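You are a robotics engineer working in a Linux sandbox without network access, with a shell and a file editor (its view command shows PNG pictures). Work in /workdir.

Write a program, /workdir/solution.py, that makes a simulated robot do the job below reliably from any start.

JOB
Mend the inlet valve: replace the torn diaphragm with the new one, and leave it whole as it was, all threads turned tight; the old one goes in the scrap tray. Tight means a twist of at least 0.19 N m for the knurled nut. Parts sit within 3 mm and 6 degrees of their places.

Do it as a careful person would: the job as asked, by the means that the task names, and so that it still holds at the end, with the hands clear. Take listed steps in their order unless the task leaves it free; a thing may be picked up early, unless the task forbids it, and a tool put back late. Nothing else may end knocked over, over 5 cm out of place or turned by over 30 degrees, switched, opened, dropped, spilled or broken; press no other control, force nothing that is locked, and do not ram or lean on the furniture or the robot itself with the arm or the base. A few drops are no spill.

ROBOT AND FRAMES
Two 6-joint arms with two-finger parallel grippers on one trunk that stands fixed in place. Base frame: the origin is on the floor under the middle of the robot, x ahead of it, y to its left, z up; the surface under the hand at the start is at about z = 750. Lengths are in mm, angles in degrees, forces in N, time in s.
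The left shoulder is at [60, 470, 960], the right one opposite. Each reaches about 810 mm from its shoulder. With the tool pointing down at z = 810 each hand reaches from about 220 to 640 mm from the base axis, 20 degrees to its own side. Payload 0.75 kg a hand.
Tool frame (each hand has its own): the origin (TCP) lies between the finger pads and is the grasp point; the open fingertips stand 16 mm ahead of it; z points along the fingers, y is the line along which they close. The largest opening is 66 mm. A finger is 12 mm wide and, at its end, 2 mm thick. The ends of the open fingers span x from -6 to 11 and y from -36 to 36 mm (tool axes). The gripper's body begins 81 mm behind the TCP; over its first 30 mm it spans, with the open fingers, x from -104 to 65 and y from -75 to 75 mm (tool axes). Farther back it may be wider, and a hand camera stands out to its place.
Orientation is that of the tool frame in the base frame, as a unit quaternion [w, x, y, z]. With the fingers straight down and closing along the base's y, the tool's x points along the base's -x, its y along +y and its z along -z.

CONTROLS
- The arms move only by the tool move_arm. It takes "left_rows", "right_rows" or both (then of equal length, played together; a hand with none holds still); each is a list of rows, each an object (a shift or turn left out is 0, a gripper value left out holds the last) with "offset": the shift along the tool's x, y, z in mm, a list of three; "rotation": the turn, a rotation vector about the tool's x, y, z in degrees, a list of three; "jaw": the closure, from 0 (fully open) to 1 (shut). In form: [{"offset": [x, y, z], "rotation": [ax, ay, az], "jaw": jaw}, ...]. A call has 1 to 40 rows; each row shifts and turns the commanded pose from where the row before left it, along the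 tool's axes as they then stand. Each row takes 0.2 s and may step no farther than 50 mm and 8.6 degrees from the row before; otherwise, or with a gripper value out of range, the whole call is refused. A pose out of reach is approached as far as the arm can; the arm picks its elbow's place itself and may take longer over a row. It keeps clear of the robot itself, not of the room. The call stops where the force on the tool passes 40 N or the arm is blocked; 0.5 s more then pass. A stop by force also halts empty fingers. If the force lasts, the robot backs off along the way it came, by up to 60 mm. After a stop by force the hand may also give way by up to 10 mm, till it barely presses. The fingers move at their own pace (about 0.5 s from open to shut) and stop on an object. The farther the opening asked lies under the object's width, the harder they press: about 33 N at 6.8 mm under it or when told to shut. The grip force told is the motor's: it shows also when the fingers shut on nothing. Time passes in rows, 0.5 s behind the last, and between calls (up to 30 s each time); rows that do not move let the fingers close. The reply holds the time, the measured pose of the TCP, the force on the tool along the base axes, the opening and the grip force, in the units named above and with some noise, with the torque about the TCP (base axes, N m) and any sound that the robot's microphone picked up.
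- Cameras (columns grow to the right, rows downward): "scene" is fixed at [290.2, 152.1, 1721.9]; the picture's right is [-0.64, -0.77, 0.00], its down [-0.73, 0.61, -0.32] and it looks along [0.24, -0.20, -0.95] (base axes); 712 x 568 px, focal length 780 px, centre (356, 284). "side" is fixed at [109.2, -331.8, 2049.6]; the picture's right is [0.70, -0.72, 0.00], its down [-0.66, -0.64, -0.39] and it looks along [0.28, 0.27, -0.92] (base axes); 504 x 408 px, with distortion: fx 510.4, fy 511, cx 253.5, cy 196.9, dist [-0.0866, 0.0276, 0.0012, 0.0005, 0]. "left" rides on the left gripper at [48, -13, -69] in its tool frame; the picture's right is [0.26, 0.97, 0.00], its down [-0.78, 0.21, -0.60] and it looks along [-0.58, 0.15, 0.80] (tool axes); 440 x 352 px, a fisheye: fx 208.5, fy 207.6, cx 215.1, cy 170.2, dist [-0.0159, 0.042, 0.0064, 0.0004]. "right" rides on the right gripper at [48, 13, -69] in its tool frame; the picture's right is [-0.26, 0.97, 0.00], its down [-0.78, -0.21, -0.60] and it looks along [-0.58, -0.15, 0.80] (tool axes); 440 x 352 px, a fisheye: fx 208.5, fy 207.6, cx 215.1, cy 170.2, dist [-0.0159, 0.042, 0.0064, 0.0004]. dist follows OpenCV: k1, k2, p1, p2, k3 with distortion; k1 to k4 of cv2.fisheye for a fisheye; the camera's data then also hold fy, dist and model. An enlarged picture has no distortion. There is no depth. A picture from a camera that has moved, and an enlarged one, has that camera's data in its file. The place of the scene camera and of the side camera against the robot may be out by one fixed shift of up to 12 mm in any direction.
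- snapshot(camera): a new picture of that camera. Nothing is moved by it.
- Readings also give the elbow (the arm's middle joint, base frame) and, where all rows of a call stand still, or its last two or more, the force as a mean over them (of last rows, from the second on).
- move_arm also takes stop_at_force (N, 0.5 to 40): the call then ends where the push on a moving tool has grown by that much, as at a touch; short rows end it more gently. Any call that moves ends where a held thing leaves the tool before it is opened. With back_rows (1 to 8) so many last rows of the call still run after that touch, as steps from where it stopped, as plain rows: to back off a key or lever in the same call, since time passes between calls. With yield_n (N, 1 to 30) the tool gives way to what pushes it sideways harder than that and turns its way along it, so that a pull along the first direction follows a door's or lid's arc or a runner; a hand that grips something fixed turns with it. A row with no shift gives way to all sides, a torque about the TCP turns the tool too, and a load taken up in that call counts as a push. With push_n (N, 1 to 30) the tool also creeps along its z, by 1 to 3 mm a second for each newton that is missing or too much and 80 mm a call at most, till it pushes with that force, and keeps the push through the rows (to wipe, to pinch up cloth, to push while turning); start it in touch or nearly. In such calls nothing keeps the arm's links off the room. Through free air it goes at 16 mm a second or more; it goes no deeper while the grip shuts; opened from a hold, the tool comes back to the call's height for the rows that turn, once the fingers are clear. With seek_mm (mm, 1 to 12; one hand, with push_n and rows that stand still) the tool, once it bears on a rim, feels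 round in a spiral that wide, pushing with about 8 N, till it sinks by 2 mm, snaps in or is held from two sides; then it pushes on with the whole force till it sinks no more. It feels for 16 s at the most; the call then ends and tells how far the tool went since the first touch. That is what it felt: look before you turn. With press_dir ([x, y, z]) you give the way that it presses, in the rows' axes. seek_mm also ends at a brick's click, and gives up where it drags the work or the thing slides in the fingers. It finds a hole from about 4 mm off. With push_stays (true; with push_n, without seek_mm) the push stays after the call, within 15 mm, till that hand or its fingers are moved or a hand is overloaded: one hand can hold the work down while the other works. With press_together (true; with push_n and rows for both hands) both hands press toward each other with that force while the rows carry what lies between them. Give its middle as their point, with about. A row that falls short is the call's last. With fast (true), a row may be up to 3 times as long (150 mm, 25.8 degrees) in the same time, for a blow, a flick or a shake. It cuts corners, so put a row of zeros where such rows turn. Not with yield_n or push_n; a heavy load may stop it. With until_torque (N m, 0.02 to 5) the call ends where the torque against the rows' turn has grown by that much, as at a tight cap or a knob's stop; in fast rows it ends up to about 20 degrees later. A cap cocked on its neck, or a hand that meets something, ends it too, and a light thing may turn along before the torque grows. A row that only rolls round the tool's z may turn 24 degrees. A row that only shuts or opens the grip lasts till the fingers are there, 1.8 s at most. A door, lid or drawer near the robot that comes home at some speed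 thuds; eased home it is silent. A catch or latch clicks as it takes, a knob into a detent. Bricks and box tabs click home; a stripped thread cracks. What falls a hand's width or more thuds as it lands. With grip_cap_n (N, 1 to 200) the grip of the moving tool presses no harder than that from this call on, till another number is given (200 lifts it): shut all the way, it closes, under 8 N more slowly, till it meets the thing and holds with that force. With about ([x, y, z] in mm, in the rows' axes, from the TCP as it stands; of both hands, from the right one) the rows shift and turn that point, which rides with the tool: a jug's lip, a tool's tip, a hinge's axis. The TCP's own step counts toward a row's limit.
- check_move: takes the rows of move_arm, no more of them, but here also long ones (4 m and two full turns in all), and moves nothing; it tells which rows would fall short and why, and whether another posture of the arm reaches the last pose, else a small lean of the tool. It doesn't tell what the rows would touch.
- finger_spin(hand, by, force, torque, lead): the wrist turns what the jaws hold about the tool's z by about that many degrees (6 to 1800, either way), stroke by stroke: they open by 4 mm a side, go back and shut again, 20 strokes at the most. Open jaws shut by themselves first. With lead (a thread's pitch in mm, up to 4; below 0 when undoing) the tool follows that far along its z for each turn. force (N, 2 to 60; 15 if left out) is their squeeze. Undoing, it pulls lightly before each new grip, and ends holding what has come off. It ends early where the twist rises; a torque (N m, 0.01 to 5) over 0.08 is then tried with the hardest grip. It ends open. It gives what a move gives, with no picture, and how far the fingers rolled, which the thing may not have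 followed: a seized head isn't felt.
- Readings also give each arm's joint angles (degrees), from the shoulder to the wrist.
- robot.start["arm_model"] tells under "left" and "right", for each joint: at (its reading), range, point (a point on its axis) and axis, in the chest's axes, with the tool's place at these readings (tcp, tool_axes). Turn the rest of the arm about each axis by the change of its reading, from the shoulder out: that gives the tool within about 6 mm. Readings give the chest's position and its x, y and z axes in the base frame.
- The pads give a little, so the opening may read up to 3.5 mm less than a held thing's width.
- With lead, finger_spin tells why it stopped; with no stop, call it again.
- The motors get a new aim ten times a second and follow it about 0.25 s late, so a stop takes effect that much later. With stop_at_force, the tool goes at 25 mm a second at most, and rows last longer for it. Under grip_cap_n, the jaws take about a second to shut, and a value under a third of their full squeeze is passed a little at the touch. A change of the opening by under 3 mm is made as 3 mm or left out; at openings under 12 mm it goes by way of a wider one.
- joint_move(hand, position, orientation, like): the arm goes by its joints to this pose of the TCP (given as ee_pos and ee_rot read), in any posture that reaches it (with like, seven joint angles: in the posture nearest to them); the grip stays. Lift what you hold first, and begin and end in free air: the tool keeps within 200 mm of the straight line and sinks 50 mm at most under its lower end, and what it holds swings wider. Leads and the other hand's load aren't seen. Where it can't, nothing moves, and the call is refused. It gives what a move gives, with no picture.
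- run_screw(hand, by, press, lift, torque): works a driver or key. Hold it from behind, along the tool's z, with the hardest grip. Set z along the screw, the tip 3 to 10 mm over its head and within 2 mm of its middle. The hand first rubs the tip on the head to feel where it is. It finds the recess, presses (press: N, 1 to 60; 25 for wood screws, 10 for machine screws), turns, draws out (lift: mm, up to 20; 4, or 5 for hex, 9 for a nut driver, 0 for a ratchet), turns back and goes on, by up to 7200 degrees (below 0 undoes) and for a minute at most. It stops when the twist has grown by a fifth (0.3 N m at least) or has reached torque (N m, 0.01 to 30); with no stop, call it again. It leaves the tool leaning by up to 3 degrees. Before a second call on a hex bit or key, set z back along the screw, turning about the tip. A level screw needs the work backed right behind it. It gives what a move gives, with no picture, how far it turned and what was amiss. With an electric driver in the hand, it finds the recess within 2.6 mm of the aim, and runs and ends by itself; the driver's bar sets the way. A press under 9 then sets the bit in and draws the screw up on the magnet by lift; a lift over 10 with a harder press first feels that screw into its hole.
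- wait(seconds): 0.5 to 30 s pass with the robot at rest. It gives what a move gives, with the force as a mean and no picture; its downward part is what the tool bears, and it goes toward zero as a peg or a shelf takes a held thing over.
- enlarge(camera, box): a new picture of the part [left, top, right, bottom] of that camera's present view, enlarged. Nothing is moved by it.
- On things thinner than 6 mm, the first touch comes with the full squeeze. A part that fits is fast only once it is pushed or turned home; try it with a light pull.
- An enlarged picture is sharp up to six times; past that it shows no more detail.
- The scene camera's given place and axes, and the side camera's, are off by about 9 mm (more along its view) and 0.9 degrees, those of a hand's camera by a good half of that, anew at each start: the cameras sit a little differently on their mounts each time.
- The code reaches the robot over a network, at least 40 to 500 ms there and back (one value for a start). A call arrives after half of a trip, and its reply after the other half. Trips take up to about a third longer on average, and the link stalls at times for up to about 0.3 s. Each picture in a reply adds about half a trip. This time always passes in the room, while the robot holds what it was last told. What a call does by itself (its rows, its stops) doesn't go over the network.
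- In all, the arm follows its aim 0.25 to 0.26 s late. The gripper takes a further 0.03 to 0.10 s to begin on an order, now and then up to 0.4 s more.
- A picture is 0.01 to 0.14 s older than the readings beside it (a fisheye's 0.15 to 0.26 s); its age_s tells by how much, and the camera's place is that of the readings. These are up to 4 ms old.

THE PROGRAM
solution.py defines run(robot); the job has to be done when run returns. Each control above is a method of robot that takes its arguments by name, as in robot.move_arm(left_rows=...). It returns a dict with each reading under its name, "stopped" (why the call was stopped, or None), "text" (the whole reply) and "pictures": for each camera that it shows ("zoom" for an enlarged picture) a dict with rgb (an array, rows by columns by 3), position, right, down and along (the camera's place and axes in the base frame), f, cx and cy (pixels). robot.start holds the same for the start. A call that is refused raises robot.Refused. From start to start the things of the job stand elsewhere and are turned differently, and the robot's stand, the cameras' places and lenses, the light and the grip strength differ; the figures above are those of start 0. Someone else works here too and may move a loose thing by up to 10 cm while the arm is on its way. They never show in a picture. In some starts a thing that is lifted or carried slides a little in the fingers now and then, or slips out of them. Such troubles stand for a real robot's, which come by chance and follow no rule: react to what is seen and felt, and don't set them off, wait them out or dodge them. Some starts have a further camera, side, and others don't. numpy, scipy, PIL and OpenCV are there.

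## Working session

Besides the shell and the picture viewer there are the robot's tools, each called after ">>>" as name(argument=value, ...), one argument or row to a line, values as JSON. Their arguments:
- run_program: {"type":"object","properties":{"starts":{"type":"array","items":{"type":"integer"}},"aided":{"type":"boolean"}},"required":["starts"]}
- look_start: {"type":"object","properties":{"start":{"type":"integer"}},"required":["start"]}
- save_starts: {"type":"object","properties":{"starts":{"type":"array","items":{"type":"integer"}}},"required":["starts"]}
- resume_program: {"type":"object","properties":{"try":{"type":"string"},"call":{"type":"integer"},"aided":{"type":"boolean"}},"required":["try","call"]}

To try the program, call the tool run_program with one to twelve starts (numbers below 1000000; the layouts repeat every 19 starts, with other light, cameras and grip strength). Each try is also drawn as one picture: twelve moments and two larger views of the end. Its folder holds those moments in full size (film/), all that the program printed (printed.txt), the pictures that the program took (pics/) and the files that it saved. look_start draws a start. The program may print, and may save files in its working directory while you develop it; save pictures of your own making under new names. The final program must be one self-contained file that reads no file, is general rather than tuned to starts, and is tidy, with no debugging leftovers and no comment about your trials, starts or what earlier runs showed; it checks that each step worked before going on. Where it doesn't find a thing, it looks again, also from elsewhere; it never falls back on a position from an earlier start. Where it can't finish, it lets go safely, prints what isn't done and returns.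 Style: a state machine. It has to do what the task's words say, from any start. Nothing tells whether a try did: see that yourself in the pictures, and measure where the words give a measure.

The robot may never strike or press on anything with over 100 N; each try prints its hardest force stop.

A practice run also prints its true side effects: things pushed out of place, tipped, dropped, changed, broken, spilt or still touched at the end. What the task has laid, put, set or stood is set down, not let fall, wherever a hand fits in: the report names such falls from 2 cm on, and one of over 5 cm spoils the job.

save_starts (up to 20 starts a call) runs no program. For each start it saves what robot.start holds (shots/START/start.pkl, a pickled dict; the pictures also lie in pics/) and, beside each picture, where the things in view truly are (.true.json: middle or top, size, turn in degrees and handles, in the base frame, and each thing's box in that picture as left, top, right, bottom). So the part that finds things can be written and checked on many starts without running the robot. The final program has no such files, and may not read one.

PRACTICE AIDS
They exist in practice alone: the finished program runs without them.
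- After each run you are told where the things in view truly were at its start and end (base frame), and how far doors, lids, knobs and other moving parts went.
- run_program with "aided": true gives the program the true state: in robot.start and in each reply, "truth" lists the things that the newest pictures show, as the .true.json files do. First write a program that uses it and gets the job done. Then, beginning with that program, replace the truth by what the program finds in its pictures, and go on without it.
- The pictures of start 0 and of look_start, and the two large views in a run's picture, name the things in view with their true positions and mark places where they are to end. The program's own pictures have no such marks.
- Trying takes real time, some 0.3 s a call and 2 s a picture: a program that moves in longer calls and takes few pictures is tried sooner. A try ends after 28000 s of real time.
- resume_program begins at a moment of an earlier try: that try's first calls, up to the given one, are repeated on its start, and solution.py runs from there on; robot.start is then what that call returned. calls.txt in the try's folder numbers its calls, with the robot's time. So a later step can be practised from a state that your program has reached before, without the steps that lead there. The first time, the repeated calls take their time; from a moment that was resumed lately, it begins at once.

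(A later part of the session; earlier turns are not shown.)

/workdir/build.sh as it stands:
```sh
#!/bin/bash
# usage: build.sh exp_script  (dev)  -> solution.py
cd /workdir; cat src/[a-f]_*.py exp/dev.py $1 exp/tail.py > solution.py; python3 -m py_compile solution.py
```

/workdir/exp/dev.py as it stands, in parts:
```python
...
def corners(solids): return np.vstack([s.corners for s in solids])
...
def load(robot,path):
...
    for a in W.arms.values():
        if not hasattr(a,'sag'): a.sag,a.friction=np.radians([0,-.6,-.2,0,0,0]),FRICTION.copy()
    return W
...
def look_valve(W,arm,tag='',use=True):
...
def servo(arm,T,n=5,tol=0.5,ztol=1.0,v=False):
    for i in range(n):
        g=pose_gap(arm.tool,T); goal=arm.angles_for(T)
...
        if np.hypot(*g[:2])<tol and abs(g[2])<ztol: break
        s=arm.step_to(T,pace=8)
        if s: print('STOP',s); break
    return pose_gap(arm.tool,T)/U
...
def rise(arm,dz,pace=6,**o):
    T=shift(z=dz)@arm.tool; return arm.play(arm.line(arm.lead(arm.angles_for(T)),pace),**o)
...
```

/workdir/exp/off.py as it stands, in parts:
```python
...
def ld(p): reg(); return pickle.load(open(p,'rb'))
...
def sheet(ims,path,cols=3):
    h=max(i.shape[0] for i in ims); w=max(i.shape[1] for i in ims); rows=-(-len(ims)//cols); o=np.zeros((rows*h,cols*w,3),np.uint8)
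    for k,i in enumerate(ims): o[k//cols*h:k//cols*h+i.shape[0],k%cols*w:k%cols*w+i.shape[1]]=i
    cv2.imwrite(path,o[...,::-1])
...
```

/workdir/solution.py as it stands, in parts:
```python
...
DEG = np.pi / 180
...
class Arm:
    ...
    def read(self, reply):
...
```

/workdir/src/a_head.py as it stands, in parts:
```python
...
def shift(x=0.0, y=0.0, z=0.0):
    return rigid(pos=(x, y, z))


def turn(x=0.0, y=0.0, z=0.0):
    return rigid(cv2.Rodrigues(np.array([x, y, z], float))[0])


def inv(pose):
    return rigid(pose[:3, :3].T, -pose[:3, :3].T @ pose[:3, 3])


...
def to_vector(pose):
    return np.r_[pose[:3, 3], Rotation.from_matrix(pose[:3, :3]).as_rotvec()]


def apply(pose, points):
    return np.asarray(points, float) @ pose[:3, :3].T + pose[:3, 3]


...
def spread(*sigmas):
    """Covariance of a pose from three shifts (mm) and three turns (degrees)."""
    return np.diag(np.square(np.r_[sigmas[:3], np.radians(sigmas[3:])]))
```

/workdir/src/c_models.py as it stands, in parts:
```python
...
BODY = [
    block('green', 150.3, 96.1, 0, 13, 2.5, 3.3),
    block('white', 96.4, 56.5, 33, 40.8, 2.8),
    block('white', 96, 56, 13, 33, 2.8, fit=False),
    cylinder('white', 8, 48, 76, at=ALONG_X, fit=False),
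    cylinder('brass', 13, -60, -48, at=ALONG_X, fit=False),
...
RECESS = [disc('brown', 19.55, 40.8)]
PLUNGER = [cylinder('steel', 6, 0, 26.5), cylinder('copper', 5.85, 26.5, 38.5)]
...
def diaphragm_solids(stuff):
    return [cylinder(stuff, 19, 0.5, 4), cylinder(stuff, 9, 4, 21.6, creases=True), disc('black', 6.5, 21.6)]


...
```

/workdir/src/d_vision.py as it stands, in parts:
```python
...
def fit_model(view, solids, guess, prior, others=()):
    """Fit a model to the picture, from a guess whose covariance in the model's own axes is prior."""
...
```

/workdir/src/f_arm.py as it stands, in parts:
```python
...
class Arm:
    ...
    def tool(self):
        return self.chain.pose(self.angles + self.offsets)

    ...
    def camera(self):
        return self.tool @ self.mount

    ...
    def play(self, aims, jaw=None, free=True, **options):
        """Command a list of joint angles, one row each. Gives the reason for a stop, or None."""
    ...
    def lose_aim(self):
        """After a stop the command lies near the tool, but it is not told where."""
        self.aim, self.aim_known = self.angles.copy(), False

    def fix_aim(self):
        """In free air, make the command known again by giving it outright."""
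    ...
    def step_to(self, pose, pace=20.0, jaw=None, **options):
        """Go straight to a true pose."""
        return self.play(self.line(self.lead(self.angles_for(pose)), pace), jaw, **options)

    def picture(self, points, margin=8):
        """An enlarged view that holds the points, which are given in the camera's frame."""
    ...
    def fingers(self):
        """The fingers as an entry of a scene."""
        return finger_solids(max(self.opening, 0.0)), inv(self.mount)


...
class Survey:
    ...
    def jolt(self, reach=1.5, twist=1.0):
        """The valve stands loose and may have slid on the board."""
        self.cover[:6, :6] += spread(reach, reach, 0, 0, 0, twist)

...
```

```bash
cd /workdir && cat src/f_arm.py
```

```text
# ---------------------------------------------------------------- one arm

FULL_OPENING = 66.0
DOWN = turn(y=np.pi)
# How far each joint's command leads it against friction, and how quickly its sag under weight is learnt.
FRICTION = np.radians([0.14, 0.75, 0.36, 0.22, 0.2, 0.2])
SAG_GAIN = np.array([0.1, 0.7, 0.6, 0.2, 0.2, 0.1])
STIRRED = np.radians([0.04, 0.06, 0.06, 0.1, 0.1, 0.15])


def camera_pose(picture):
    axes = np.transpose([picture['right'], picture['down'], picture['along']])
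    return rigid(Rotation.from_matrix(axes).as_matrix(), picture['position'])


def camera_pixels(picture, points):
    """Where points, given in a camera's frame, lie in its plain picture."""
    side = np.maximum(np.hypot(points[..., 0], points[..., 1]), 1e-6)
    terms = picture.get('dist', np.zeros(4))
    if picture.get('model') == 'fisheye':
        angle = np.arctan2(side, points[..., 2])
        radius = angle * (1 + sum(k * angle ** (2 * n + 2) for n, k in enumerate(terms)))
    else:
        slope = np.minimum(side / np.maximum(points[..., 2], 1e-3), 1.5)
        radius = slope * (1 + terms[0] * slope ** 2 + terms[1] * slope ** 4)
    focal = np.array([picture['f'], picture.get('fy', picture['f'])])
    return points[..., :2] * (radius / side)[..., None] * focal + [picture['cx'] - 0.5, picture['cy'] - 0.5]


class Arm:
    """Moves one arm in true poses: the motors' readings plus the offsets that the survey has found."""

    def __init__(self, robot, side):
        start = robot.start
        self.robot, self.side = robot, side
        self.sign = 1 if side == 'left' else -1
        self.chain = Chain(start['arm_model'][side], rigid(np.transpose(start['chest axes']), start['chest position']))
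        self.offsets = np.zeros(6)
        self.read(start)
        self.lens = {key: value for key, value in start['pictures'][side].items() if key != 'rgb'}
        self.frame = np.array(start['pictures'][side]['rgb'].shape[1::-1])
        self.told_mount = self.mount = inv(self.tool) @ camera_pose(self.lens)
        self.aim = self.angles.copy()
        self.aim_known = False
        self.sag, self.friction = np.radians([0, -0.6, -0.2, 0, 0, 0]), FRICTION.copy()

    def read(self, reply):
        side = self.side
        w, x, y, z = reply[side + '_ee_rot']
        self.angles = np.radians(np.array(reply[side + '_joint angles'])[JOINTS])
        self.sharpen(rigid(Rotation.from_quat([x, y, z, w]).as_matrix(), reply[side + '_ee_pos']), 0.05 * DEG)
        self.opening = reply[side + '_opening']
        self.force = np.array(reply.get(side + '_mean force', reply[side + '_wrist_force']))
        self.moment = np.array(reply[side + '_moment'])
        self.reply = reply
        return reply

    def sharpen(self, told, doubt):
        """Correct the joint angles, which are known within doubt, by a reading of the tool's pose."""
        pose, slopes, _ = self.chain.solve(self.angles)
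        weights = 1 / np.array([0.1, 0.1, 0.1, 0.001, 0.001, 0.001])
        matrix = np.vstack([slopes * weights[:, None], np.eye(6) / doubt])
        wanted = np.r_[pose_gap(pose, told) * weights, np.zeros(6)]
        self.angles = self.angles + np.linalg.lstsq(matrix, wanted, rcond=None)[0]

    @property
    def tool(self):
        return self.chain.pose(self.angles + self.offsets)

    @property
    def camera(self):
        return self.tool @ self.mount

    def angles_for(self, pose, near=None):
        """The readings at which the tool truly has this pose."""
        angles = self.chain.angles(pose, (self.angles if near is None else near) + self.offsets)
        if angles is None:
            raise Trouble(f'a pose is out of the {self.side} arm\'s reach')
        angles -= self.offsets
        return np.r_[angles[:5], wrap(angles[5])]

    def play(self, aims, jaw=None, free=True, **options):
        """Command a list of joint angles, one row each. Gives the reason for a stop, or None."""
        if np.any(np.array(aims) < self.chain.range[:, 0]) or np.any(np.array(aims) > self.chain.range[:, 1]):
            raise Trouble(f'a pose is beyond the {self.side} arm\'s joints')
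        before, trend = self.angles, aims[-1] - ([self.aim] + list(aims))[max(len(aims) - 4, 0)]
        for first in range(0, len(aims), 40):
            batch = [self.aim] + list(aims[first:first + 40])
            poses = [self.chain.pose(aim) for aim in batch]
            steps = [to_vector(inv(a) @ b) for a, b in zip(poses, poses[1:])]
            steps = [np.r_[np.zeros(5), b[5] - a[5]] if np.array_equal(a[:5], b[:5]) else step
                     for a, b, step in zip(batch, batch[1:], steps)]
            rows = [{'offset': step[:3].tolist(), 'rotation': np.degrees(step[3:]).tolist()} for step in steps]
            if jaw is not None:
                rows[0]['jaw'] = float(np.clip(1 - jaw / FULL_OPENING, 0, 1))
            reply = self.read(self.robot.move_arm(**{self.side + '_rows': rows}, **options))
            self.aim = batch[-1].copy()
            if reply['stopped']:
                self.lose_aim()
                return reply['stopped']
        if free and self.aim_known:
            self.learn(self.angles - before, trend)
        return None

    def learn(self, went, trend):
        """A joint that has just moved in free air shows the lead it needs; one that stuck shows a bound."""
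        way = np.sign(went)
        moved = (np.abs(went) > STIRRED) & (went * trend > 0)
        load = self.aim - self.angles - self.sag
        error = np.where(moved, load - way * self.friction, load - np.clip(load, -self.friction, self.friction))
        self.sag = self.sag + SAG_GAIN * error
        self.friction = np.clip(self.friction + 0.12 * error * np.where(moved, way, np.sign(load)), 0.5 * FRICTION, 1.8 * FRICTION)

    def lose_aim(self):
        """After a stop the command lies near the tool, but it is not told where."""
        self.aim, self.aim_known = self.angles.copy(), False

    def fix_aim(self):
        """In free air, make the command known again by giving it outright."""
        if not self.aim_known:
            pose = self.chain.pose(self.aim)
            x, y, z, w = Rotation.from_matrix(pose[:3, :3]).as_quat()
            like = np.insert(np.degrees(self.aim), 2, 0.0).tolist()
            self.read(self.robot.joint_move(hand=self.side, position=pose[:3, 3].tolist(), orientation=[w, x, y, z], like=like))
            self.aim_known = True

    def open_to(self, opening, **options):
        return self.play([self.aim], jaw=opening, free=False, **options)

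    def roll_to(self, angle, pace=23.5, **options):
        """Turn the last joint alone."""
        count = max(1, int(np.ceil(abs(angle - self.aim[5]) / (pace * DEG))))
        return self.play([np.r_[self.aim[:5], a] for a in np.linspace(self.aim[5], angle, count + 1)[1:]], free=False, **options)

    def line(self, end, pace=20.0, swing=6.0):
        """Joint angles along the straight way from the present command to the command end."""
        start, goal = self.chain.pose(self.aim), self.chain.pose(end)
        gap = pose_gap(start, goal)
        count = int(max(1, np.ceil(np.linalg.norm(gap[:3]) / pace), np.ceil(np.linalg.norm(gap[3:]) / (swing * DEG))))
        aims = []
        for part in np.arange(1, count) / count:
            near = self.aim + part * (end - self.aim)
            pose = rigid(turn(*gap[3:] * part)[:3, :3] @ start[:3, :3], start[:3, 3] + gap[:3] * part)
            found = self.chain.angles(pose, near)
            aims.append(near if found is None else found)
        return aims + [end]

    def swing_to(self, end, jaw=None, pace=35.0):
        """Go by the joints to the command end, easing in and out and not dipping on the way."""
        start = self.aim
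        poses = [self.chain.pose(start + part * (end - start)) for part in np.linspace(0, 1, 9)]
        gaps = np.array([pose_gap(a, b) for a, b in zip(poses, poses[1:])])
        need = max(np.linalg.norm(gaps[:, :3], axis=1).max() / pace, np.linalg.norm(gaps[:, 3:], axis=1).max() / (7.5 * DEG))
        speeds = np.r_[0.35, 0.7, np.ones(max(int(np.ceil(8 * need - 2.1)), 0)), 0.7, 0.35]
        aims = []
        for part in np.cumsum(speeds) / speeds.sum():
            aim = start + part * (end - start)
            pose = self.chain.pose(aim)
            dip = poses[0][2, 3] + part * (poses[-1][2, 3] - poses[0][2, 3]) - pose[2, 3]
            raised = self.chain.angles(shift(z=dip) @ pose, aim) if dip > 1 else None
            aims.append(aim if raised is None else raised)
        return self.play(aims, jaw)

    def lead(self, goal):
        """The command that brings each joint to goal against its friction and its sag."""
        way = goal - self.angles
        held = np.clip(self.aim - goal - self.sag, -0.7 * self.friction, 0.7 * self.friction)
        return goal + self.sag + np.where(np.abs(way) > STIRRED, np.sign(way) * self.friction, held)

    def step_to(self, pose, pace=20.0, jaw=None, **options):
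        """Go straight to a true pose."""
        return self.play(self.line(self.lead(self.angles_for(pose)), pace), jaw, **options)

    def picture(self, points, margin=8):
        """An enlarged view that holds the points, which are given in the camera's frame."""
        pixels = camera_pixels(self.lens, points)
        low = np.clip(pixels.min(0) - margin, 0, self.frame - 40)
        high = np.clip(pixels.max(0) + margin, low + 40, self.frame)
        self.shot = self.robot.enlarge(camera=self.side, box=[int(v) for v in np.r_[low, high]])['pictures']['zoom']
        self.sharpen(camera_pose(self.shot) @ inv(self.told_mount), 0.15 * DEG)
        return View(self.shot)

    def fingers(self):
        """The fingers as an entry of a scene."""
        return finger_solids(max(self.opening, 0.0)), inv(self.mount)


def adjoint(pose):
    """Carries a small motion from the frame of pose to the frame that pose is given in."""
    rot, (x, y, z) = pose[:3, :3], pose[:3, 3]
    return np.block([[rot, np.array([[0, -z, y], [z, 0, -x], [-y, x, 0]]) @ rot], [np.zeros((3, 3)), rot]])


class Survey:
    """A Kalman filter over the valve's pose and each arm's joint offsets and camera mount."""

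    OFFSETS = np.radians([0.6, 0.6, 0.6, 3.0, 3.0, 3.0])
    WANDER = np.radians([0.02, 0.03, 0.03, 0.04, 0.04, 0.04])

    def __init__(self, arms):
        self.arms = arms
        self.valve = None
        self.cover = np.zeros((6 + 12 * len(arms),) * 2)
        for arm in arms:
            joints, mount = self.slots(arm)
            self.cover[joints, joints] = np.diag(self.OFFSETS ** 2)
            self.cover[mount, mount] = spread(3, 3, 4, 0.5, 0.5, 0.5)

    def slots(self, arm):
        first = 6 + 12 * self.arms.index(arm)
        return slice(first, first + 6), slice(first + 6, first + 12)

    def place_valve(self, pose, doubt):
        self.valve = pose
        self.cover[:6], self.cover[:, :6] = 0, 0
        self.cover[:6, :6] = doubt

    def slopes(self, arm, pose):
        """How a thing at pose seems to move in the camera, in its own axes, with the arm's unknowns."""
        tool, jacobian, _ = arm.chain.solve(arm.angles + arm.offsets)
        joints, mount = self.slots(arm)
        slopes = np.zeros((6, len(self.cover)))
        slopes[:, joints] = -adjoint(inv(pose) @ shift(*tool[:3, 3])) @ jacobian
        slopes[:, mount] = -adjoint(inv(pose) @ tool @ arm.mount)
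        return slopes

    def valve_slopes(self, arm):
        slopes = self.slopes(arm, self.valve)
        slopes[:, :6] = np.eye(6)
        return slopes

    def doubt(self, slopes):
        return slopes @ self.cover @ slopes.T

    def wander(self, arm):
        joints = self.slots(arm)[0]
        self.cover[joints, joints] += np.diag(self.WANDER ** 2)

    def jolt(self, reach=1.5, twist=1.0):
        """The valve stands loose and may have slid on the board."""
        self.cover[:6, :6] += spread(reach, reach, 0, 0, 0, twist)

    def update(self, slopes, miss, noise):
        gain = self.cover @ slopes.T @ np.linalg.inv(self.doubt(slopes) + noise)
        step = gain @ miss
        keep = np.eye(len(step)) - gain @ slopes
        self.cover = keep @ self.cover @ keep.T + gain @ noise @ gain.T
        if self.valve is not None:
            self.valve = self.valve @ from_vector(step[:6])
        for arm in self.arms:
            joints, mount = self.slots(arm)
            arm.offsets = arm.offsets + step[joints]
            arm.mount = arm.mount @ from_vector(step[mount])

    def saw_valve(self, arm, fit):
        noise = np.linalg.inv(fit.info + 1e-6 * np.eye(6)) + spread(0.1, 0.1, 0.1, 0.04, 0.04, 0.04)
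        miss = to_vector(inv(self.valve) @ arm.camera @ fit.pose)
        curve = np.linalg.norm(miss[3:]) * np.linalg.norm(miss[:3])
        self.update(self.valve_slopes(arm), miss, noise + spread(curve, curve, curve, *[curve / 4] * 3))
        return miss

    def mount_slopes(self, arm):
        slopes = np.zeros((6, len(self.cover)))
        slopes[:, self.slots(arm)[1]] = -adjoint(arm.mount)
        return slopes

    def saw_fingers(self, arm, fit):
        noise = np.linalg.inv(fit.info + 1e-6 * np.eye(6)) + spread(0.15, 0.15, 0.15, 0.3, 0.3, 0.3)
        miss = to_vector(arm.mount @ fit.pose)
        self.update(self.mount_slopes(arm), miss, noise)
        return miss
```

```bash
cd /workdir && cat exp/dev.py; cat exp/off.py; cat exp/tail.py
```

```text
import pickle, sys
np.set_printoptions(precision=2,suppress=True,linewidth=200)
U=np.array([1,1,1,DEG,DEG,DEG])
class Link:
    """counts calls, logs pictures"""
    def __init__(s,robot,n=0): s.r=robot; s.n=n; s.start=robot.start; s.Refused=robot.Refused; s.last=robot.start
    def __getstate__(s): return {'n':s.n}
    def __setstate__(s,d): s.n=d['n']
    def __getattr__(s,k):
        if k.startswith('__') or k=='r': raise AttributeError(k)
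        def f(**kw):
            s.n+=1; s.last=getattr(s.r,k)(**kw); return s.last
        return f
def truth(link,name):
    return [t for t in link.last.get('truth',[]) if t['name']==name]
def tshow(link,*names):
    return '; '.join('%s %s y%s t%s'%(t['name'].split()[-1],t['centre'],t['yaw'],t['tilt']) for n in names for t in truth(link,n))
def corners(solids): return np.vstack([s.corners for s in solids])
def lean(pos,yaw,tilt):
    """tool at pos; yaw: direction of the tool's -x; tilt: fingers point that way"""
    return upright(*pos,yaw)@turn(y=-tilt)@DOWN
class S: pass
def reg():
    import types
    m=types.ModuleType(__name__); m.__dict__.update(globals()); sys.modules[__name__]=m
def save(W,name): W.log=LOG; reg(); pickle.dump(W,open(name+'.pkl','wb')); print('saved',name,'call',W.link.n)
def load(robot,path):
    reg(); W=pickle.load(open(path,'rb')); W.link.__init__(robot,W.link.n); W.shots=[]
    for a in W.arms.values():
        if not hasattr(a,'sag'): a.sag,a.friction=np.radians([0,-.6,-.2,0,0,0]),FRICTION.copy()
    return W
LOG=[]
_play=Arm.play
def _logged(self,aims,jaw=None,**o):
    q0,a0=self.angles,self.aim; r=_play(self,aims,jaw,**o); LOG.append((self.side,q0,a0,self.angles,self.aim,self.force,self.moment,len(aims),self.aim_known,self.reply['t']))
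    if r: print('STOP',r[:90])
    return r
Arm.play=_logged
def scene(W,arm):
    c=inv(arm.camera); return {k:(m,c@W.survey.valve@p) for k,(m,p) in W.on.items()}
def moved(solids,T):
    import copy
    out=[]
    for s in solids:
        s=copy.copy(s); s.corners=apply(T,s.corners); s.middle=apply(T,s.middle); s.normals=s.normals@T[:3,:3].T; s.offsets=s.offsets+s.normals@T[:3,3]; out.append(s)
    return out
def look_valve(W,arm,tag='',use=True):
    model=BODY+[s for m,p in W.on.values() for s in moved(m,p)]
    v=arm.picture(apply(inv(arm.camera)@W.survey.valve,corners(model)),margin=8+min(30,2*np.sqrt(W.survey.doubt(W.survey.valve_slopes(arm))[0,0])))
    W.survey.wander(arm); guess=inv(arm.camera)@W.survey.valve
    prior=W.survey.doubt(W.survey.valve_slopes(arm))*1.5+spread(.7,.7,.7,.3,.3,.3)
    oth=lambda p:[arm.fingers(),(BOARD,p)]+[(m,inv(arm.mount)@g) for m,g in getattr(arm,'held',[])]
    f=fit_model(v,model,guess,prior,oth(guess))
    for k in range(3):
        if f.share>0.85 or prior[0,0]<9: break
        g=fit_model(v,model,f.pose,spread(4,4,4,2,2,2),oth(f.pose))
        if g.share>f.share: f=g
    miss=W.survey.saw_valve(arm,f) if f.share>0.6 and use else np.zeros(6)
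    W.shots.append(dict(tag=tag,rgb=arm.shot,pose=f.pose,cam=arm.camera,valve=W.survey.valve,mount=arm.mount,opening=arm.opening,truth=W.link.last.get('truth'),side=arm.side,q=arm.angles))
    W.shots[-1].update(info=f.info,share=f.share,on=dict(W.on))
    if getattr(W,'loud',0): print('look',tag,'share %.2f n %d'%(f.share,f.count),'miss',miss/U)
    return f
def shoot(W,arm,pts,tag,margin=8):
    arm.picture(apply(inv(arm.camera),pts),margin)
    W.shots.append(dict(tag=tag,rgb=arm.shot,cam=arm.camera,valve=W.survey.valve,mount=arm.mount,opening=arm.opening,truth=W.link.last.get('truth'),side=arm.side,q=arm.angles))
def go(arm,T,jaw=None):
    arm.fix_aim(); return arm.swing_to(arm.lead(arm.angles_for(T)),jaw)
def servo(arm,T,n=5,tol=0.5,ztol=1.0,v=False):
    for i in range(n):
        g=pose_gap(arm.tool,T); goal=arm.angles_for(T)
        if v: print('   gap',g/U,'way',(goal-arm.angles)/DEG,'load',(arm.aim-arm.angles)/DEG,'sag',arm.sag[1:3]/DEG,arm.friction[1:3]/DEG)
        if np.hypot(*g[:2])<tol and abs(g[2])<ztol: break
        s=arm.step_to(T,pace=8)
        if s: print('STOP',s); break
    return pose_gap(arm.tool,T)/U
def roll(arm,deg,step=23.5):
    n=int(np.ceil(abs(deg)/step)); return [{'offset':[0,0,0],'rotation':[0,0,deg/n]} for i in range(n)]
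def jawrow(op): return [{'jaw':float(np.clip(1-op/66,0,1))}]
def rows(arm,rws,**o):
    r=arm.read(arm.robot.move_arm(**{arm.side+'_rows':rws},**o)); arm.aim=arm.aim.copy(); arm.aim[5]+=sum(x.get('rotation',[0,0,0])[2] for x in rws)*DEG
    if r['stopped']: arm.lose_aim(); print('STOPPED',r['stopped'])
    return r
def with_roll(arm,T,q6):
    q=arm.angles_for(T); q[5]=q6*DEG; return arm.chain.pose(q+arm.offsets)
def begin(robot):
    W=S(); W.link=Link(robot); W.arms={h:Arm(W.link,h) for h in('left','right')}; W.survey=Survey(list(W.arms.values())); W.shots=[]
    b=truth(W.link,'inlet valve body')[0]; W.survey.place_valve(upright(*b['centre'][:2],759,b['yaw']*DEG),spread(1,1,1,.1,.1,.5))
    W.on={'bonnet':(BONNET,shift(z=42)),'coil':(COIL,shift(z=65)),'yoke':(YOKE,shift(z=94.5)),'nutL':(NUT,shift(-38,0,102.3)),'nutR':(NUT,shift(38,0,102.3))}
    return W
def calibrate(W,arm):
    V=W.survey.valve; az=np.arctan2(*(V[:2,3]-arm.chain.shoulder[:2])[::-1]); d=np.linalg.norm(V[:2,3]-arm.chain.shoulder[:2])
    for back,z,yaw,tilt in((60,990,az/2,10),(40,940,0,0),(25,925,az,20),(10,930,az+.7*arm.sign*-1,15),(40,935,-az/1.5,-10),(45,925,0,25),(10,935,1.9,0),(10,935,-1.6,0),(0,930,-2.4*arm.sign,12)):
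        for more in range(0,200,15):
            T=lean((*(V[:2,3]-back*np.array([np.cos(yaw),np.sin(yaw)])-more*np.array([np.cos(az),np.sin(az)])),z),yaw,tilt*DEG)
            q=arm.chain.angles(T,arm.angles)
            if q is not None and q[2]>35*DEG: break
        if q is None or abs(wrap(q[5]))>168*DEG: continue
        go(arm,T); look_valve(W,arm,'cal')
    print('offsets',arm.offsets/DEG,'mount',arm.mount[:3,3],'sag',arm.sag/DEG,arm.friction/DEG)
def finger_shots(W,arm):
    for op in(62,40,22,6):
        arm.open_to(op); shoot(W,arm,apply(arm.tool,[[x,y*(op/2+8),z] for x in(-15,20) for y in(-1,1) for z in(22,-15)]),'finger')
def park(arm): go(arm,lean((330,arm.sign*430,1000),0,0))
def still(arm,n=2): return arm.play([arm.aim]*n,free=False)
def rise(arm,dz,pace=6,**o):
    T=shift(z=dz)@arm.tool; return arm.play(arm.line(arm.lead(arm.angles_for(T)),pace),**o)
def grip(arm,cap=200):
    arm.open_to(0,grip_cap_n=cap); print(' grip',arm.opening,arm.reply[arm.side+'_grip_force']); return arm.opening
def around(T,r=30,h=(0,30)): return apply(T,[[x,y,z] for x in(-r,r) for y in(-r,r) for z in h])
def carry(arm,T,zsafe=935):
    a=arm.tool.copy()
    if a[2,3]<zsafe-3: rise(arm,zsafe-a[2,3],pace=12)
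    b=T.copy(); b[2,3]=zsafe; go(arm,b)
def setdown(arm,T,opening,more=4):
    carry(arm,T); servo(arm,shift(z=12)@T,n=2,tol=1.5,ztol=3)
    arm.step_to(shift(z=-more)@T,pace=4,free=False); print(' down at',(arm.tool[:3,3]-T[:3,3]),arm.force)
    arm.play([arm.lead(arm.angles)],free=False); arm.open_to(opening); print(' open at',(arm.tool[:3,3]-T[:3,3])); rise(arm,45)
def undo(W,R,x,key,strokes=9):
    p=apply(W.survey.valve,[x,0,150]); go(R,with_roll(R,lean(p,0,0),135),jaw=38)
    for k in range(strokes):
        up=min(6,k*.745); W.on[key]=(NUT,shift(x,0,102.3+up))
        look_valve(W,R,'s%d'%k); p=apply(W.survey.valve,[x,0,122.5+up]); g=servo(R,with_roll(R,lean(p,0,0),135),n=6,tol=.8,ztol=1.5)
        if abs(g[2])>2.8: print('servo',g)
        R.open_to(0); R.roll_to(-135*DEG); W.survey.jolt()
        if k<strokes-1: R.open_to(38); R.roll_to(135*DEG)
def vgrasp(W,pos,yaw,tilt=0): return W.survey.valve@lean(pos,yaw*DEG,tilt*DEG)
def fetch(W,R,pos,yaw,opening,cap=200,tilt=0,above=30):
    carry(R,vgrasp(W,pos,yaw,tilt)); R.open_to(opening); look_valve(W,R,'pre'); servo(R,shift(z=above)@vgrasp(W,pos,yaw,tilt),n=2); look_valve(W,R,'pre2')
    print(' servo',servo(R,vgrasp(W,pos,yaw,tilt),tol=.8,ztol=1.5)); look_valve(W,R,'pre3'); grip(R,cap); W.survey.jolt()
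def views(W,R,T,r,h,tag,poses=((0,0,20),(-70,0,0),(50,15,30)),up=45):
    for yaw,tilt,back in poses:
        go(R,lean(T[:3,3]+[-back,0,h[1]+up],yaw*DEG,tilt*DEG)); shoot(W,R,around(T,r,h),tag)
# offline: gives all src + dev names, and ld(path)
import glob,os
os.environ['OMP_NUM_THREADS']='1'
_n=__name__; __name__='<run_path>'
for _f in sorted(glob.glob('/workdir/src/[a-z]_*.py'))+['/workdir/exp/dev.py']: exec(compile(open(_f).read(),_f,'exec'))
def ld(p): reg(); return pickle.load(open(p,'rb'))
def overlay(pic,scene,scale=2,col=(255,0,255)):
    v=View(pic); im=cv2.resize(pic['rgb'],None,fx=scale,fy=scale,interpolation=cv2.INTER_CUBIC)
    for i,(m,p) in enumerate(scene):
        import copy
        mm=[copy.copy(s) for s in m]
        for s in mm: s.fit=True
        e=Edges(v,mm,p,[x for j,x in enumerate(scene) if j!=i],spacing=3,guard=1.0)
        for q in (v.project(apply(p,e.points))+.5)*scale-.5: cv2.circle(im,(int(round(q[0]*8)),int(round(q[1]*8))),5,col,-1,cv2.LINE_AA,3)
    return im
def sheet(ims,path,cols=3):
    h=max(i.shape[0] for i in ims); w=max(i.shape[1] for i in ims); rows=-(-len(ims)//cols); o=np.zeros((rows*h,cols*w,3),np.uint8)
    for k,i in enumerate(ims): o[k//cols*h:k//cols*h+i.shape[0],k%cols*w:k%cols*w+i.shape[1]]=i
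    cv2.imwrite(path,o[...,::-1])
def geofit(obs,build,P,free,iters=3,width=2.0,fixpose=False,verbose=True):
    """obs: list of dict(view,pose,others,key,prior,guess); build(P,key)->solids"""
    for it in range(iters):
        keys={o['key'] for o in obs}
        base={k:build(P,k) for k in keys}
        pert={n:{k:build({**P,n:P[n]+0.05},k) for k in keys} for n in free}
        H=np.zeros((len(free),)*2);g=np.zeros(len(free));store=[];res=[]
        for o in obs:
            v=o['view'];S=base[o['key']]; e=Edges(v,S,o['pose'],o['others'])
            if len(e.points)<10: store.append(None); continue
            px,J=edge_slopes(v,e,o['pose']); off,w=edge_offsets(v,e,px,width*1.5)
            w=np.minimum(w/0.4,1)/(1+(off/width)**2)**2/1.5**2; res.append(off[w>0.1])
            G=np.zeros((len(px),len(free))); si=e.origin[:,0].astype(int)
            for j,n in enumerate(free):
                for s in np.unique(si):
                    m=si==s; C=pert[n][o['key']][s].corners; a=C[e.origin[m,1].astype(int)]; b=C[e.origin[m,2].astype(int)]
                    G[m,j]=np.sum((a+e.origin[m,3:4]*(b-a)-e.points[m])*J[m,:3],1)/0.05
            F=np.linalg.inv(o['prior']); A=J.T@(w[:,None]*J)+F; B=J.T@(w[:,None]*G); a=J.T@(w*off)-F@to_vector(inv(o['guess'])@o['pose'])
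            Ai=np.linalg.inv(A); H+=G.T@(w[:,None]*G)-B.T@Ai@B; g+=G.T@(w*off)-B.T@Ai@a; store.append((Ai,B,a))
        H+=np.eye(len(free))*1.0
        d=np.linalg.solve(H,g)
        for n,x in zip(free,d): P[n]+=x
        for o,s in zip(obs,store):
            if s: o['pose']=o['pose']@from_vector(s[0]@(s[2]-s[1]@d))
    sd=np.sqrt(np.diag(np.linalg.inv(H)))
    if verbose: print('med res %.2f'%np.median(np.abs(np.concatenate(res))),' '.join('%s=%.2f(%.2f)'%(n,P[n],s) for n,s in zip(free,sd)))

_run=run
def run(robot):
    import traceback
    try: _run(robot)
    except Exception as e:
        tb=traceback.extract_tb(e.__traceback__); print('CRASH',repr(e)[:200],' < '.join('%s:%d'%(f.name,f.lineno) for f in tb[::-1]))
```

```bash
cd /workdir && tail -n 40 exp/g4.py exp/g5.py exp/g3.py; ls runs; ls runs/018_start4; cat runs/018_start4/printed.txt | head -40; cat shots/4/pics/*scene*.true.json | head -c 2500
```

```text
==> exp/g4.py <==
exec(open('/workdir/exp/off.py').read())
W=ld('runs/014_start4/end.pkl'); W3=ld('runs/013_start4/end.pkl')
P=dict(bl=96.3,bw=56.2,bh=41.5,rr=21.,rin=19.6,rz=40.,boss=9.,bz=52.,pr=6.,sr=6.,sz=83.,s0=70.,st=3.,stz=114.,stc=2.,stcz=113.,hr=4.5,ring=19.,ringz=65.,tr=10.,tz=104.,tc=8.,tcz=102.,bonz=49.,bore=11.4,yh=5.,yc=11.45)
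def build(P,key):
    S=[block('green',150.3,96.1,0,13,2.5,3.3),block('white',P['bl'],P['bw'],33,P['bh'],2.8),block('white',96,56,13,33,2.8,fit=False)]+BODY[2:5]
    S+=[round_body('steel',[(P['st'],42),(P['st'],P['stcz']),(P['stc'],P['stz'])],at=shift(x),sides=16,creases=True) for x in(-38,38)]
    if key=='plunger':
        S+=[disc('brown',P['rin'],P['bh']-.01),cylinder('brown',P['boss'],41.6,P['bz'],fit=True),cylinder('steel',P['pr'],P['bz'],P['s0']),cylinder('copper',P['sr'],P['s0'],P['sz'])]
    else:
        S+=[block('black',96.1,50.1,42,P['bonz'],4.2),cylinder('brass',P['ring'],56,P['ringz']),round_body('black',[(P['tr'],49),(P['tr'],P['tcz']),(P['tc'],P['tz'])])]
    if key in('coil','yoke'): S+=moved(COIL,shift(z=65))
    if key=='coil': S+=[disc('black',P['bore'],94.5)]
    if key=='yoke': S+=[block('steel',99.9,30,94.5,102.3,5,.3),disc('black',P['yc'],102.3)]+[disc('black',P['yh'],102.3,at=shift(x)) for x in(-38,38)]
    return S
obs=[]
for s in W.shots+W3.shots:
    if s['tag'] in('plunger','bonnet','coil','yoke'):
        p=inv(s['cam'])@s['valve']; obs.append(dict(view=View(s['rgb']),pic=s['rgb'],pose=p,guess=p,prior=spread(.7,.7,.7,.3,.3,.3),key=s['tag'],zoom='pose' not in s,others=[(finger_solids(s['opening']+-1),inv(s['mount'])),(BOARD,p)]))
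free=list(P)
geofit(obs,build,P,free,iters=3,width=4,verbose=False); geofit(obs,build,P,free,iters=4,width=2)
z=[o for o in obs if o['zoom']]
sheet([overlay(o['pic'],[(build(P,o['key']),o['pose'])],1) for o in [z[i] for i in(1,3,4,6,8,11)]],'/tmp/o.png')

==> exp/g5.py <==
exec(open('/workdir/exp/off.py').read())
W=ld('runs/017_start4/end.pkl')
P=dict(r=19.,h=3.5,rb=9.2,rs=6.6,z=22.,lo=1.)
def build(P,key): return [cylinder('blue',P['r'],P['lo'],P['h']),cylinder('blue',P['rb'],P['h'],P['z'],creases=True),disc('black',P['rs'],P['z'])]
obs=[]
for s,c in zip([s for s in W.shots if s['tag']=='dia'],((408,-235),(404,-232))):
    p=inv(s['cam'])@upright(*c,760.3); oth=[(finger_solids(s['opening']),inv(s['mount'])),(BOARD,p)]; v=View(s['rgb'])
    f=fit_model(v,build(P,0),p,spread(4,4,1,.5,.5,.1),oth); print(f.share,(s['cam']@f.pose)[:3,3])
    obs.append(dict(view=v,pic=s['rgb'],pose=f.pose,guess=f.pose,prior=spread(1,1,1,.3,.3,.1),key=0,others=oth))
geofit(obs,build,P,['h','rb','rs','z','lo'],iters=3,width=4);geofit(obs,build,P,['h','rb','rs','z','lo'],iters=3,width=2)
print([(s['cam']@o['pose'])[:3,3] for s,o in zip(W.shots,obs)])
ims=[overlay(o['pic'],[(build(P,0),o['pose'])],1) for o in obs]
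W=ld('runs/018_start4/end.pkl'); s=W.shots[-1]; v=View(s['rgb']); oth=[(finger_solids(s['opening']),inv(s['mount']))]
g=inv(s['mount'])@shift(z=26.5)@turn(x=np.pi); f=fit_model(v,PLUNGER,g,spread(1.5,.5,1.5,1,3,.1),oth); print(f.share,f.count,to_vector(s['mount']@f.pose@turn(x=np.pi))/U,np.sqrt(np.diag(np.linalg.inv(f.info+np.linalg.inv(spread(1.5,.5,1.5,1,3,.1)))))/U)
sheet(ims+[overlay(s['rgb'],[(PLUNGER,f.pose)]+oth,1)],'/tmp/o.png')

==> exp/g3.py <==
from g2 import *
P,O=pickle.load(open('/tmp/obs.pkl','rb')); obs=load(('004_start0','004_start4'))
st={}
for o,k in zip(obs,O):
    e=Edges(o['view'],build(P),k['pose'],[(fingers(66),inv(o['mount'])),(BOARD,k['pose'])]); px=o['view'].project(apply(k['pose'],e.points))
    a=o['view'].colours((px-2*e.normals)[None])[0]; b=o['view'].colours((px+2*e.normals)[None])[0]
    for (s,t),x,y in zip(e.sides,a,b):
        if s>t: s,t,x,y=t,s,y,x
        st.setdefault((STUFF_NAMES[s],STUFF_NAMES[t],o['run'][-1]),[]).append(np.r_[x,y])
for k,v in sorted(st.items()):
    v=np.array(v)
    if len(v)<150: continue
    d=log_colour(v[:,3:])-log_colour(v[:,:3])
    print(k,len(v),np.median(v,0).round(),'d',np.median(d,0).round(2),'sd',d.std(0).round(2),'exp',(STUFF_MEAN[STUFF_NAMES.index(k[1])]-STUFF_MEAN[STUFF_NAMES.index(k[0])]).round(2))
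o=obs[35]; im=o['pic']['rgb']
print(im[58:76,200]); 
cv2.imwrite('/tmp/m0.png',np.hstack([cv2.resize(im[30:130,95:195,::-1],None,fx=6,fy=6,interpolation=cv2.INTER_NEAREST),cv2.resize(cv2.imread('/workdir/runs/002_start0/pics/009_zoom.png')[330:530,70:270],None,fx=3,fy=3)]))
002_start0
003_start0
004_start0
004_start4
005_start0
005_start3
006_start10
006_start2
006_start4
006_start9
007_start4
008_start4
009_start4
010_start4
011_start4
012_start4
013_start4
014_start4
015_start10
015_start15
015_start16
015_start5
015_start7
016_start10
016_start16
016_start7
017_start4
018_start4
019_start4
020_start4
calls.txt
end.pkl
film
film.png
grip.pkl
pics
printed.txt
solution.py
 servo [-0.74  0.29 -1.07 -0.09  0.34 -0.01]
 grip 10.4 32.6
saved grip call 438
0.2 10.4 [-2.3 -0.4 -3.2] [(819.0, 1), (835.0, 1), (800.0, 0)]
0.9 10.4 [ 6.7  7.  -5.3] [(820.0, 1), (836.0, 1), (800.0, 0)]
4.8 10.4 [ 9.6 10.5 -4.9] [(824.0, 0), (840.0, 0), (800.0, 0)]
7.9 10.4 [12.5 13.7 -4.2] [(827.0, 0), (843.0, 0), (800.0, 0)]
8.5 10.4 [ 3.1  4.3 -7.2] [(828.0, 1), (844.0, 1), (800.0, 0)]
12.7 10.4 [ 1.9  2.6 -6.8] [(832.0, 1), (848.0, 1), (800.0, 0)]
18.0 10.4 [12.3 13.2 -4.4] [(837.0, 0), (853.0, 0), (800.0, 0)]
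20.2 10.4 [12.8 13.8 -4.9] [(839.0, 0), (855.0, 0), (800.0, 0)]
26.4 10.4 [ 1.5  2.6 -7.6] [(846.0, 1), (862.0, 1), (800.0, 0)]
44.1 10.4 [ 2.3  1.6 -5.9] [(863.0, 1), (879.0, 1), (800.0, 0)]
60.3 10.4 [ 4.   5.1 -6.8] [(879.0, 0), (895.0, 0), (800.0, 0)]
saved end call 460
{"time_s": 0.0, "things": [{"name": "inlet valve body", "centre": [428.0, -96.0, 816.0], "size": [150.0, 96.0, 114.0], "yaw": -89.0, "tilt": 0, "foot_top_z": [759.0, 873.0], "box": [294, 317, 432, 443]}, {"name": "new diaphragm", "centre": [411.0, -233.0, 770.0], "size": [38.0, 38.0, 22.0], "yaw": -100.0, "tilt": 0, "foot_top_z": [759.0, 781.0], "box": [389, 457, 428, 493]}, {"name": "valve bonnet", "centre": [428.0, -96.0, 832.0], "size": [96.0, 50.0, 62.0], "yaw": -89.0, "tilt": 0, "foot_top_z": [801.0, 863.0], "box": [322, 310, 402, 392]}, {"name": "spacer ring", "centre": [428.0, -96.0, 819.0], "size": [38.0, 38.0, 9.0], "yaw": -89.0, "tilt": 0, "foot_top_z": [815.0, 824.0], "box": [347, 353, 376, 360]}, {"name": "solenoid coil", "centre": [416.0, -96.0, 839.0], "size": [42.0, 65.0, 30.0], "yaw": -89.0, "tilt": 0, "foot_top_z": [824.0, 854.0], "box": [320, 315, 381, 361]}, {"name": "yoke plate", "centre": [428.0, -96.0, 857.0], "size": [100.0, 30.0, 8.0], "yaw": -89.0, "tilt": 0, "foot_top_z": [853.0, 861.0], "box": [329, 292, 397, 353]}, {"name": "coil plug", "centre": [393.0, -97.0, 842.0], "size": [20.0, 13.0, 26.0], "yaw": -89.0, "tilt": 0, "foot_top_z": [829.0, 855.0], "box": [323, 324, 342, 351]}, {"name": "knurled nut", "centre": [427.0, -58.0, 869.0], "size": [25.0, 25.0, 14.0], "yaw": -89.0, "tilt": 0, "foot_top_z": [861.0, 876.0], "box": [333, 279, 357, 303]}, {"name": "knurled nut", "centre": [429.0, -134.0, 869.0], "size": [25.0, 25.0, 14.0], "yaw": -89.0, "tilt": 0, "foot_top_z": [861.0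, 876.0], "box": [368, 319, 393, 345]}, {"name": "inlet scrap", "top": [435.0, 186.0, 763.0], "size": [104.0, 79.0], "yaw": -100.0}, {"name": "scrap tray", "centre": [435.0, 186.0, 770.0], "size": [110.0, 85.0, 22.0], "yaw": -100.0, "tilt": 0, "foot_top_z": [759.0, 781.0], "box": [233, 219, 309, 282]}, {"name": "inlet valve parts board", "centre": [456.0, -36.0, 754.0], "size": [620.0, 230.0, 9.0], "yaw": -100.0, "tilt": 0, "foot_top_z": [750.0, 759.0], "box": [220, 205, 574, 568]}]}
```

View /workdir/start0/pics/000_scene.png

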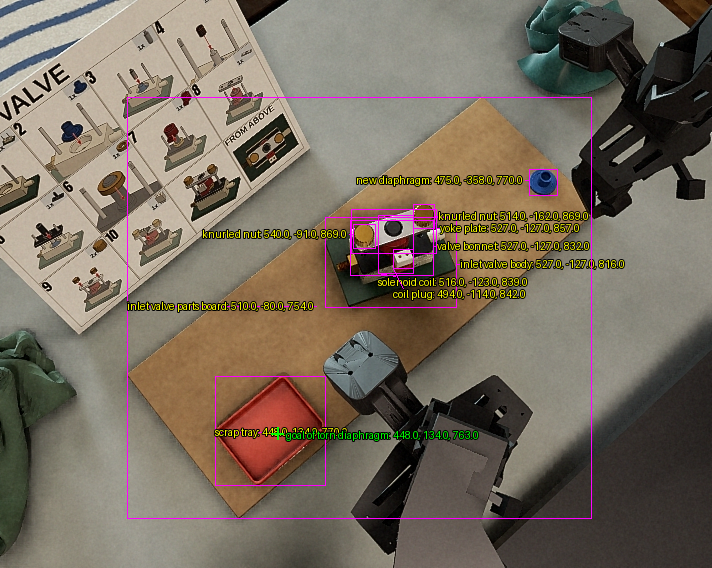

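```bash
cd /workdir && cat runs/020_start4/solution.py | sed -n '/^def views/,$p' | tail -40; cat > /tmp/a.py <<'E'
exec(open('/workdir/exp/off.py').read())
W=ld('runs/018_start4/end.pkl'); print([s['tag'] for s in W.shots], W.on.keys())
W7=ld('runs/017_start4/end.pkl')
sheet([W.shots[-1]['rgb']['rgb']]+[s['rgb']['rgb'] for s in W7.shots if s['tag']=='dia'],'/tmp/o.png')
R=W.arms['right']; print(R.tool,R.mount,R.offsets/DEG,R.sag/DEG,R.friction/DEG,R.aim_known)
E
python3 /tmp/a.py
```

```text
def views(W,R,T,r,h,tag,poses=((0,0,20),(-70,0,0),(50,15,30)),up=45):
    for yaw,tilt,back in poses:
        go(R,lean(T[:3,3]+[-back,0,h[1]+up],yaw*DEG,tilt*DEG)); shoot(W,R,around(T,r,h),tag)

def run(robot):
    W=load(robot,'/workdir/runs/018_start4/end.pkl'); L,R=W.arms['left'],W.arms['right']
    rng=np.random.default_rng(1); W.fr=[]
    try:
        go(R,lean((410,-200,930),0,0)); R.aim_known=False; t=R.reply['t']; R.fix_aim(); print('sync',R.reply['t']-t,(R.aim-R.angles)/DEG); base=R.angles.copy()
        for k in range(240):
            mode=k//80
            if np.abs(R.angles-base).max()>4*DEG: break
            d=rng.uniform(-1,1,6)*np.radians([.25,.5,.45,.5,.5,.5]); d=np.where(np.abs(R.angles-base)>np.radians([.4,.8,.8,.8,.8,.8]),-np.abs(d)*np.sign(R.angles-base),d)
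            on=rng.random(6)<.6; fr=np.radians([.14,.75,.25,.19,.13,.18]); sag=np.radians([0,-1.3,-.35,0,0,0])
            aim=np.where(on,R.angles+d+sag+np.sign(d)*fr,R.aim); q0,a0=R.angles,R.aim
            if mode==0: path=[aim]
            elif mode==1: path=[aim+on*np.sign(d)*fr*.8,aim,aim]
            else: path=[aim-on*np.sign(d)*(2*fr+np.radians(.25)),aim-on*np.sign(d)*(2*fr+np.radians(.25)),aim,aim]
            R.play(path,free=False); W.fr.append((mode,on,d,q0,a0,R.angles,R.aim))
    finally:
        save(W,'end')

_run=run
def run(robot):
    import traceback
    try: _run(robot)
    except Exception as e:
        tb=traceback.extract_tb(e.__traceback__); print('CRASH',repr(e)[:200],' < '.join('%s:%d'%(f.name,f.lineno) for f in tb[::-1]))
['pre', 'pre2', 'pre3', 'lift', 'lift', 'lift', 'lift', 'lift', 'lift', 'lift', 'lift', 'lift', 'lift', 'lift'] dict_keys(['rec', 'pl'])
[[ -0.03   1.     0.01 424.26]
 [  1.     0.03   0.   -99.48]
 [  0.     0.02  -1.   893.66]
 [  0.     0.     0.     1.  ]] [[ -0.25  -0.78  -0.57  48.22]
 [  0.97  -0.21  -0.15  11.19]
 [ -0.    -0.59   0.81 -70.19]
 [  0.     0.     0.     1.  ]] [-1.   -0.15 -0.45  0.2   3.26 -4.03] [ 0.45 -1.   -0.08 -0.45 -0.65  0.78] [0.15 0.75 0.22 0.29 0.13 0.27] True
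```

View /tmp/o.png

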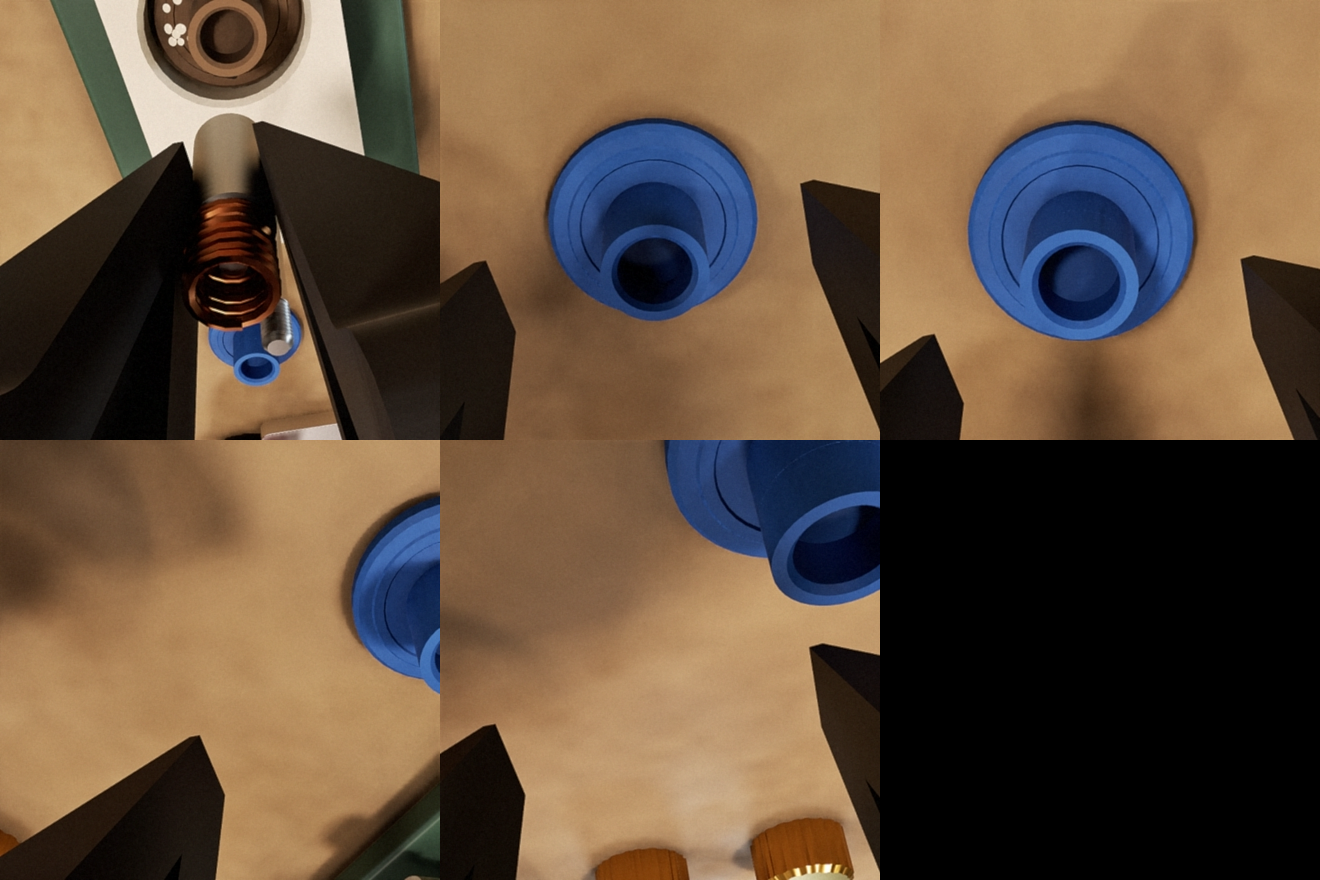

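```bash
cd /workdir && cat >> exp/dev.py <<'E'
def note(W,arm,tag,**k):
    W.shots.append(dict(tag=tag,rgb=arm.shot,cam=arm.camera,valve=W.survey.valve,mount=arm.mount,opening=arm.opening,truth=W.link.last.get('truth'),side=arm.side,q=arm.angles,**k))
def look_held(W,arm,solids,G,prior,oth=()):
    g=inv(arm.mount)@G; v=arm.picture(apply(g,corners(solids)),20)
    f=fit_model(v,solids,g,prior,[arm.fingers()]+[(m,inv(arm.camera)@p) for m,p in oth]); note(W,arm,'held',pose=f.pose); G2=arm.mount@f.pose
    print(' held share %.2f'%f.share,to_vector(inv(G)@G2)/U); return G2
def look_thing(W,arm,solids,T,prior,oth=(),tag='thing'):
    g=inv(arm.camera)@T; v=arm.picture(apply(g,corners(solids)),10+4*np.sqrt(prior[0,0])); g=inv(arm.camera)@T
    f=fit_model(v,solids,g,prior,[arm.fingers()]+[(m,inv(arm.mount)@p) for m,p in getattr(arm,'held',[])]+[(m,inv(arm.camera)@p) for m,p in oth]); note(W,arm,tag,pose=f.pose,share=f.share)
    return arm.camera@f.pose,f.share
def sync(arm): arm.aim_known=False; arm.fix_aim()
E
cat > exp/e9.py <<'E'

def run(robot):
    W=load(robot,'/workdir/runs/018_start4/end.pkl'); L,R=W.arms['left'],W.arms['right']
    try:
        W.on={'rec':(RECESS,np.eye(4))}
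        G=look_held(W,R,PLUNGER,shift(z=26.5)@turn(x=np.pi),spread(1.5,.5,1.5,1,3,.1)); R.held=[(PLUNGER,G)]
        sync(R); look_valve(W,R); D=diaphragm_solids('brown')[1:]
        base=R.tool.copy()
        def at(S,dz,off): 
            P=base@G; P[:3,3]=S[:3,3]+[off[0],off[1],21.6+dz]; return P@inv(G)
        for off,seek in(((0,0),0),((.9,0),0),((0,.9),0),((-1.6,0),1),((0,-1.6),1),((2,2),1),((-2,1.5),1)):
            S=W.survey.valve@shift(z=30.4); servo(R,at(S,14,(0,0)),n=2); look_valve(W,R)
            S,sh=look_thing(W,R,D,W.survey.valve@shift(z=30.4),spread(.7,.7,.4,.2,.2,.1),[(BODY,W.survey.valve)],'sock')
            servo(R,at(S,2.5,off),n=7,tol=.3,ztol=1.2)
            rel=lambda:(R.tool@G)[:3,3]-S[:3,3]-[0,0,21.6]
            a=rel(); R.step_to(at(S,-3,off),free=False); b=rel()
            if not seek or b[2]<-1.5: R.step_to(at(S,-11,off),pace=4,free=False); txt=''
            else:
                t=R.reply['t']; R.play([R.aim]*3,free=False,push_n=8,seek_mm=4); txt='%.1fs '%(R.reply['t']-t)+R.reply['text'][:0]+str(R.reply['stopped']); R.lose_aim()
                if off==(-1.6,0): print(R.reply['text'][:400])
            print(off,'share %.2f'%sh,'hover',a,'push',b,'end',rel(),'F',R.force,txt)
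            rise(R,16,pace=4); sync(R); W.survey.jolt()
        look_held(W,R,PLUNGER,G,spread(1.5,.5,1.5,1,3,.1))
    finally:
        save(W,'end')
E
./build.sh exp/e9.py
```

```text
(no output)
```

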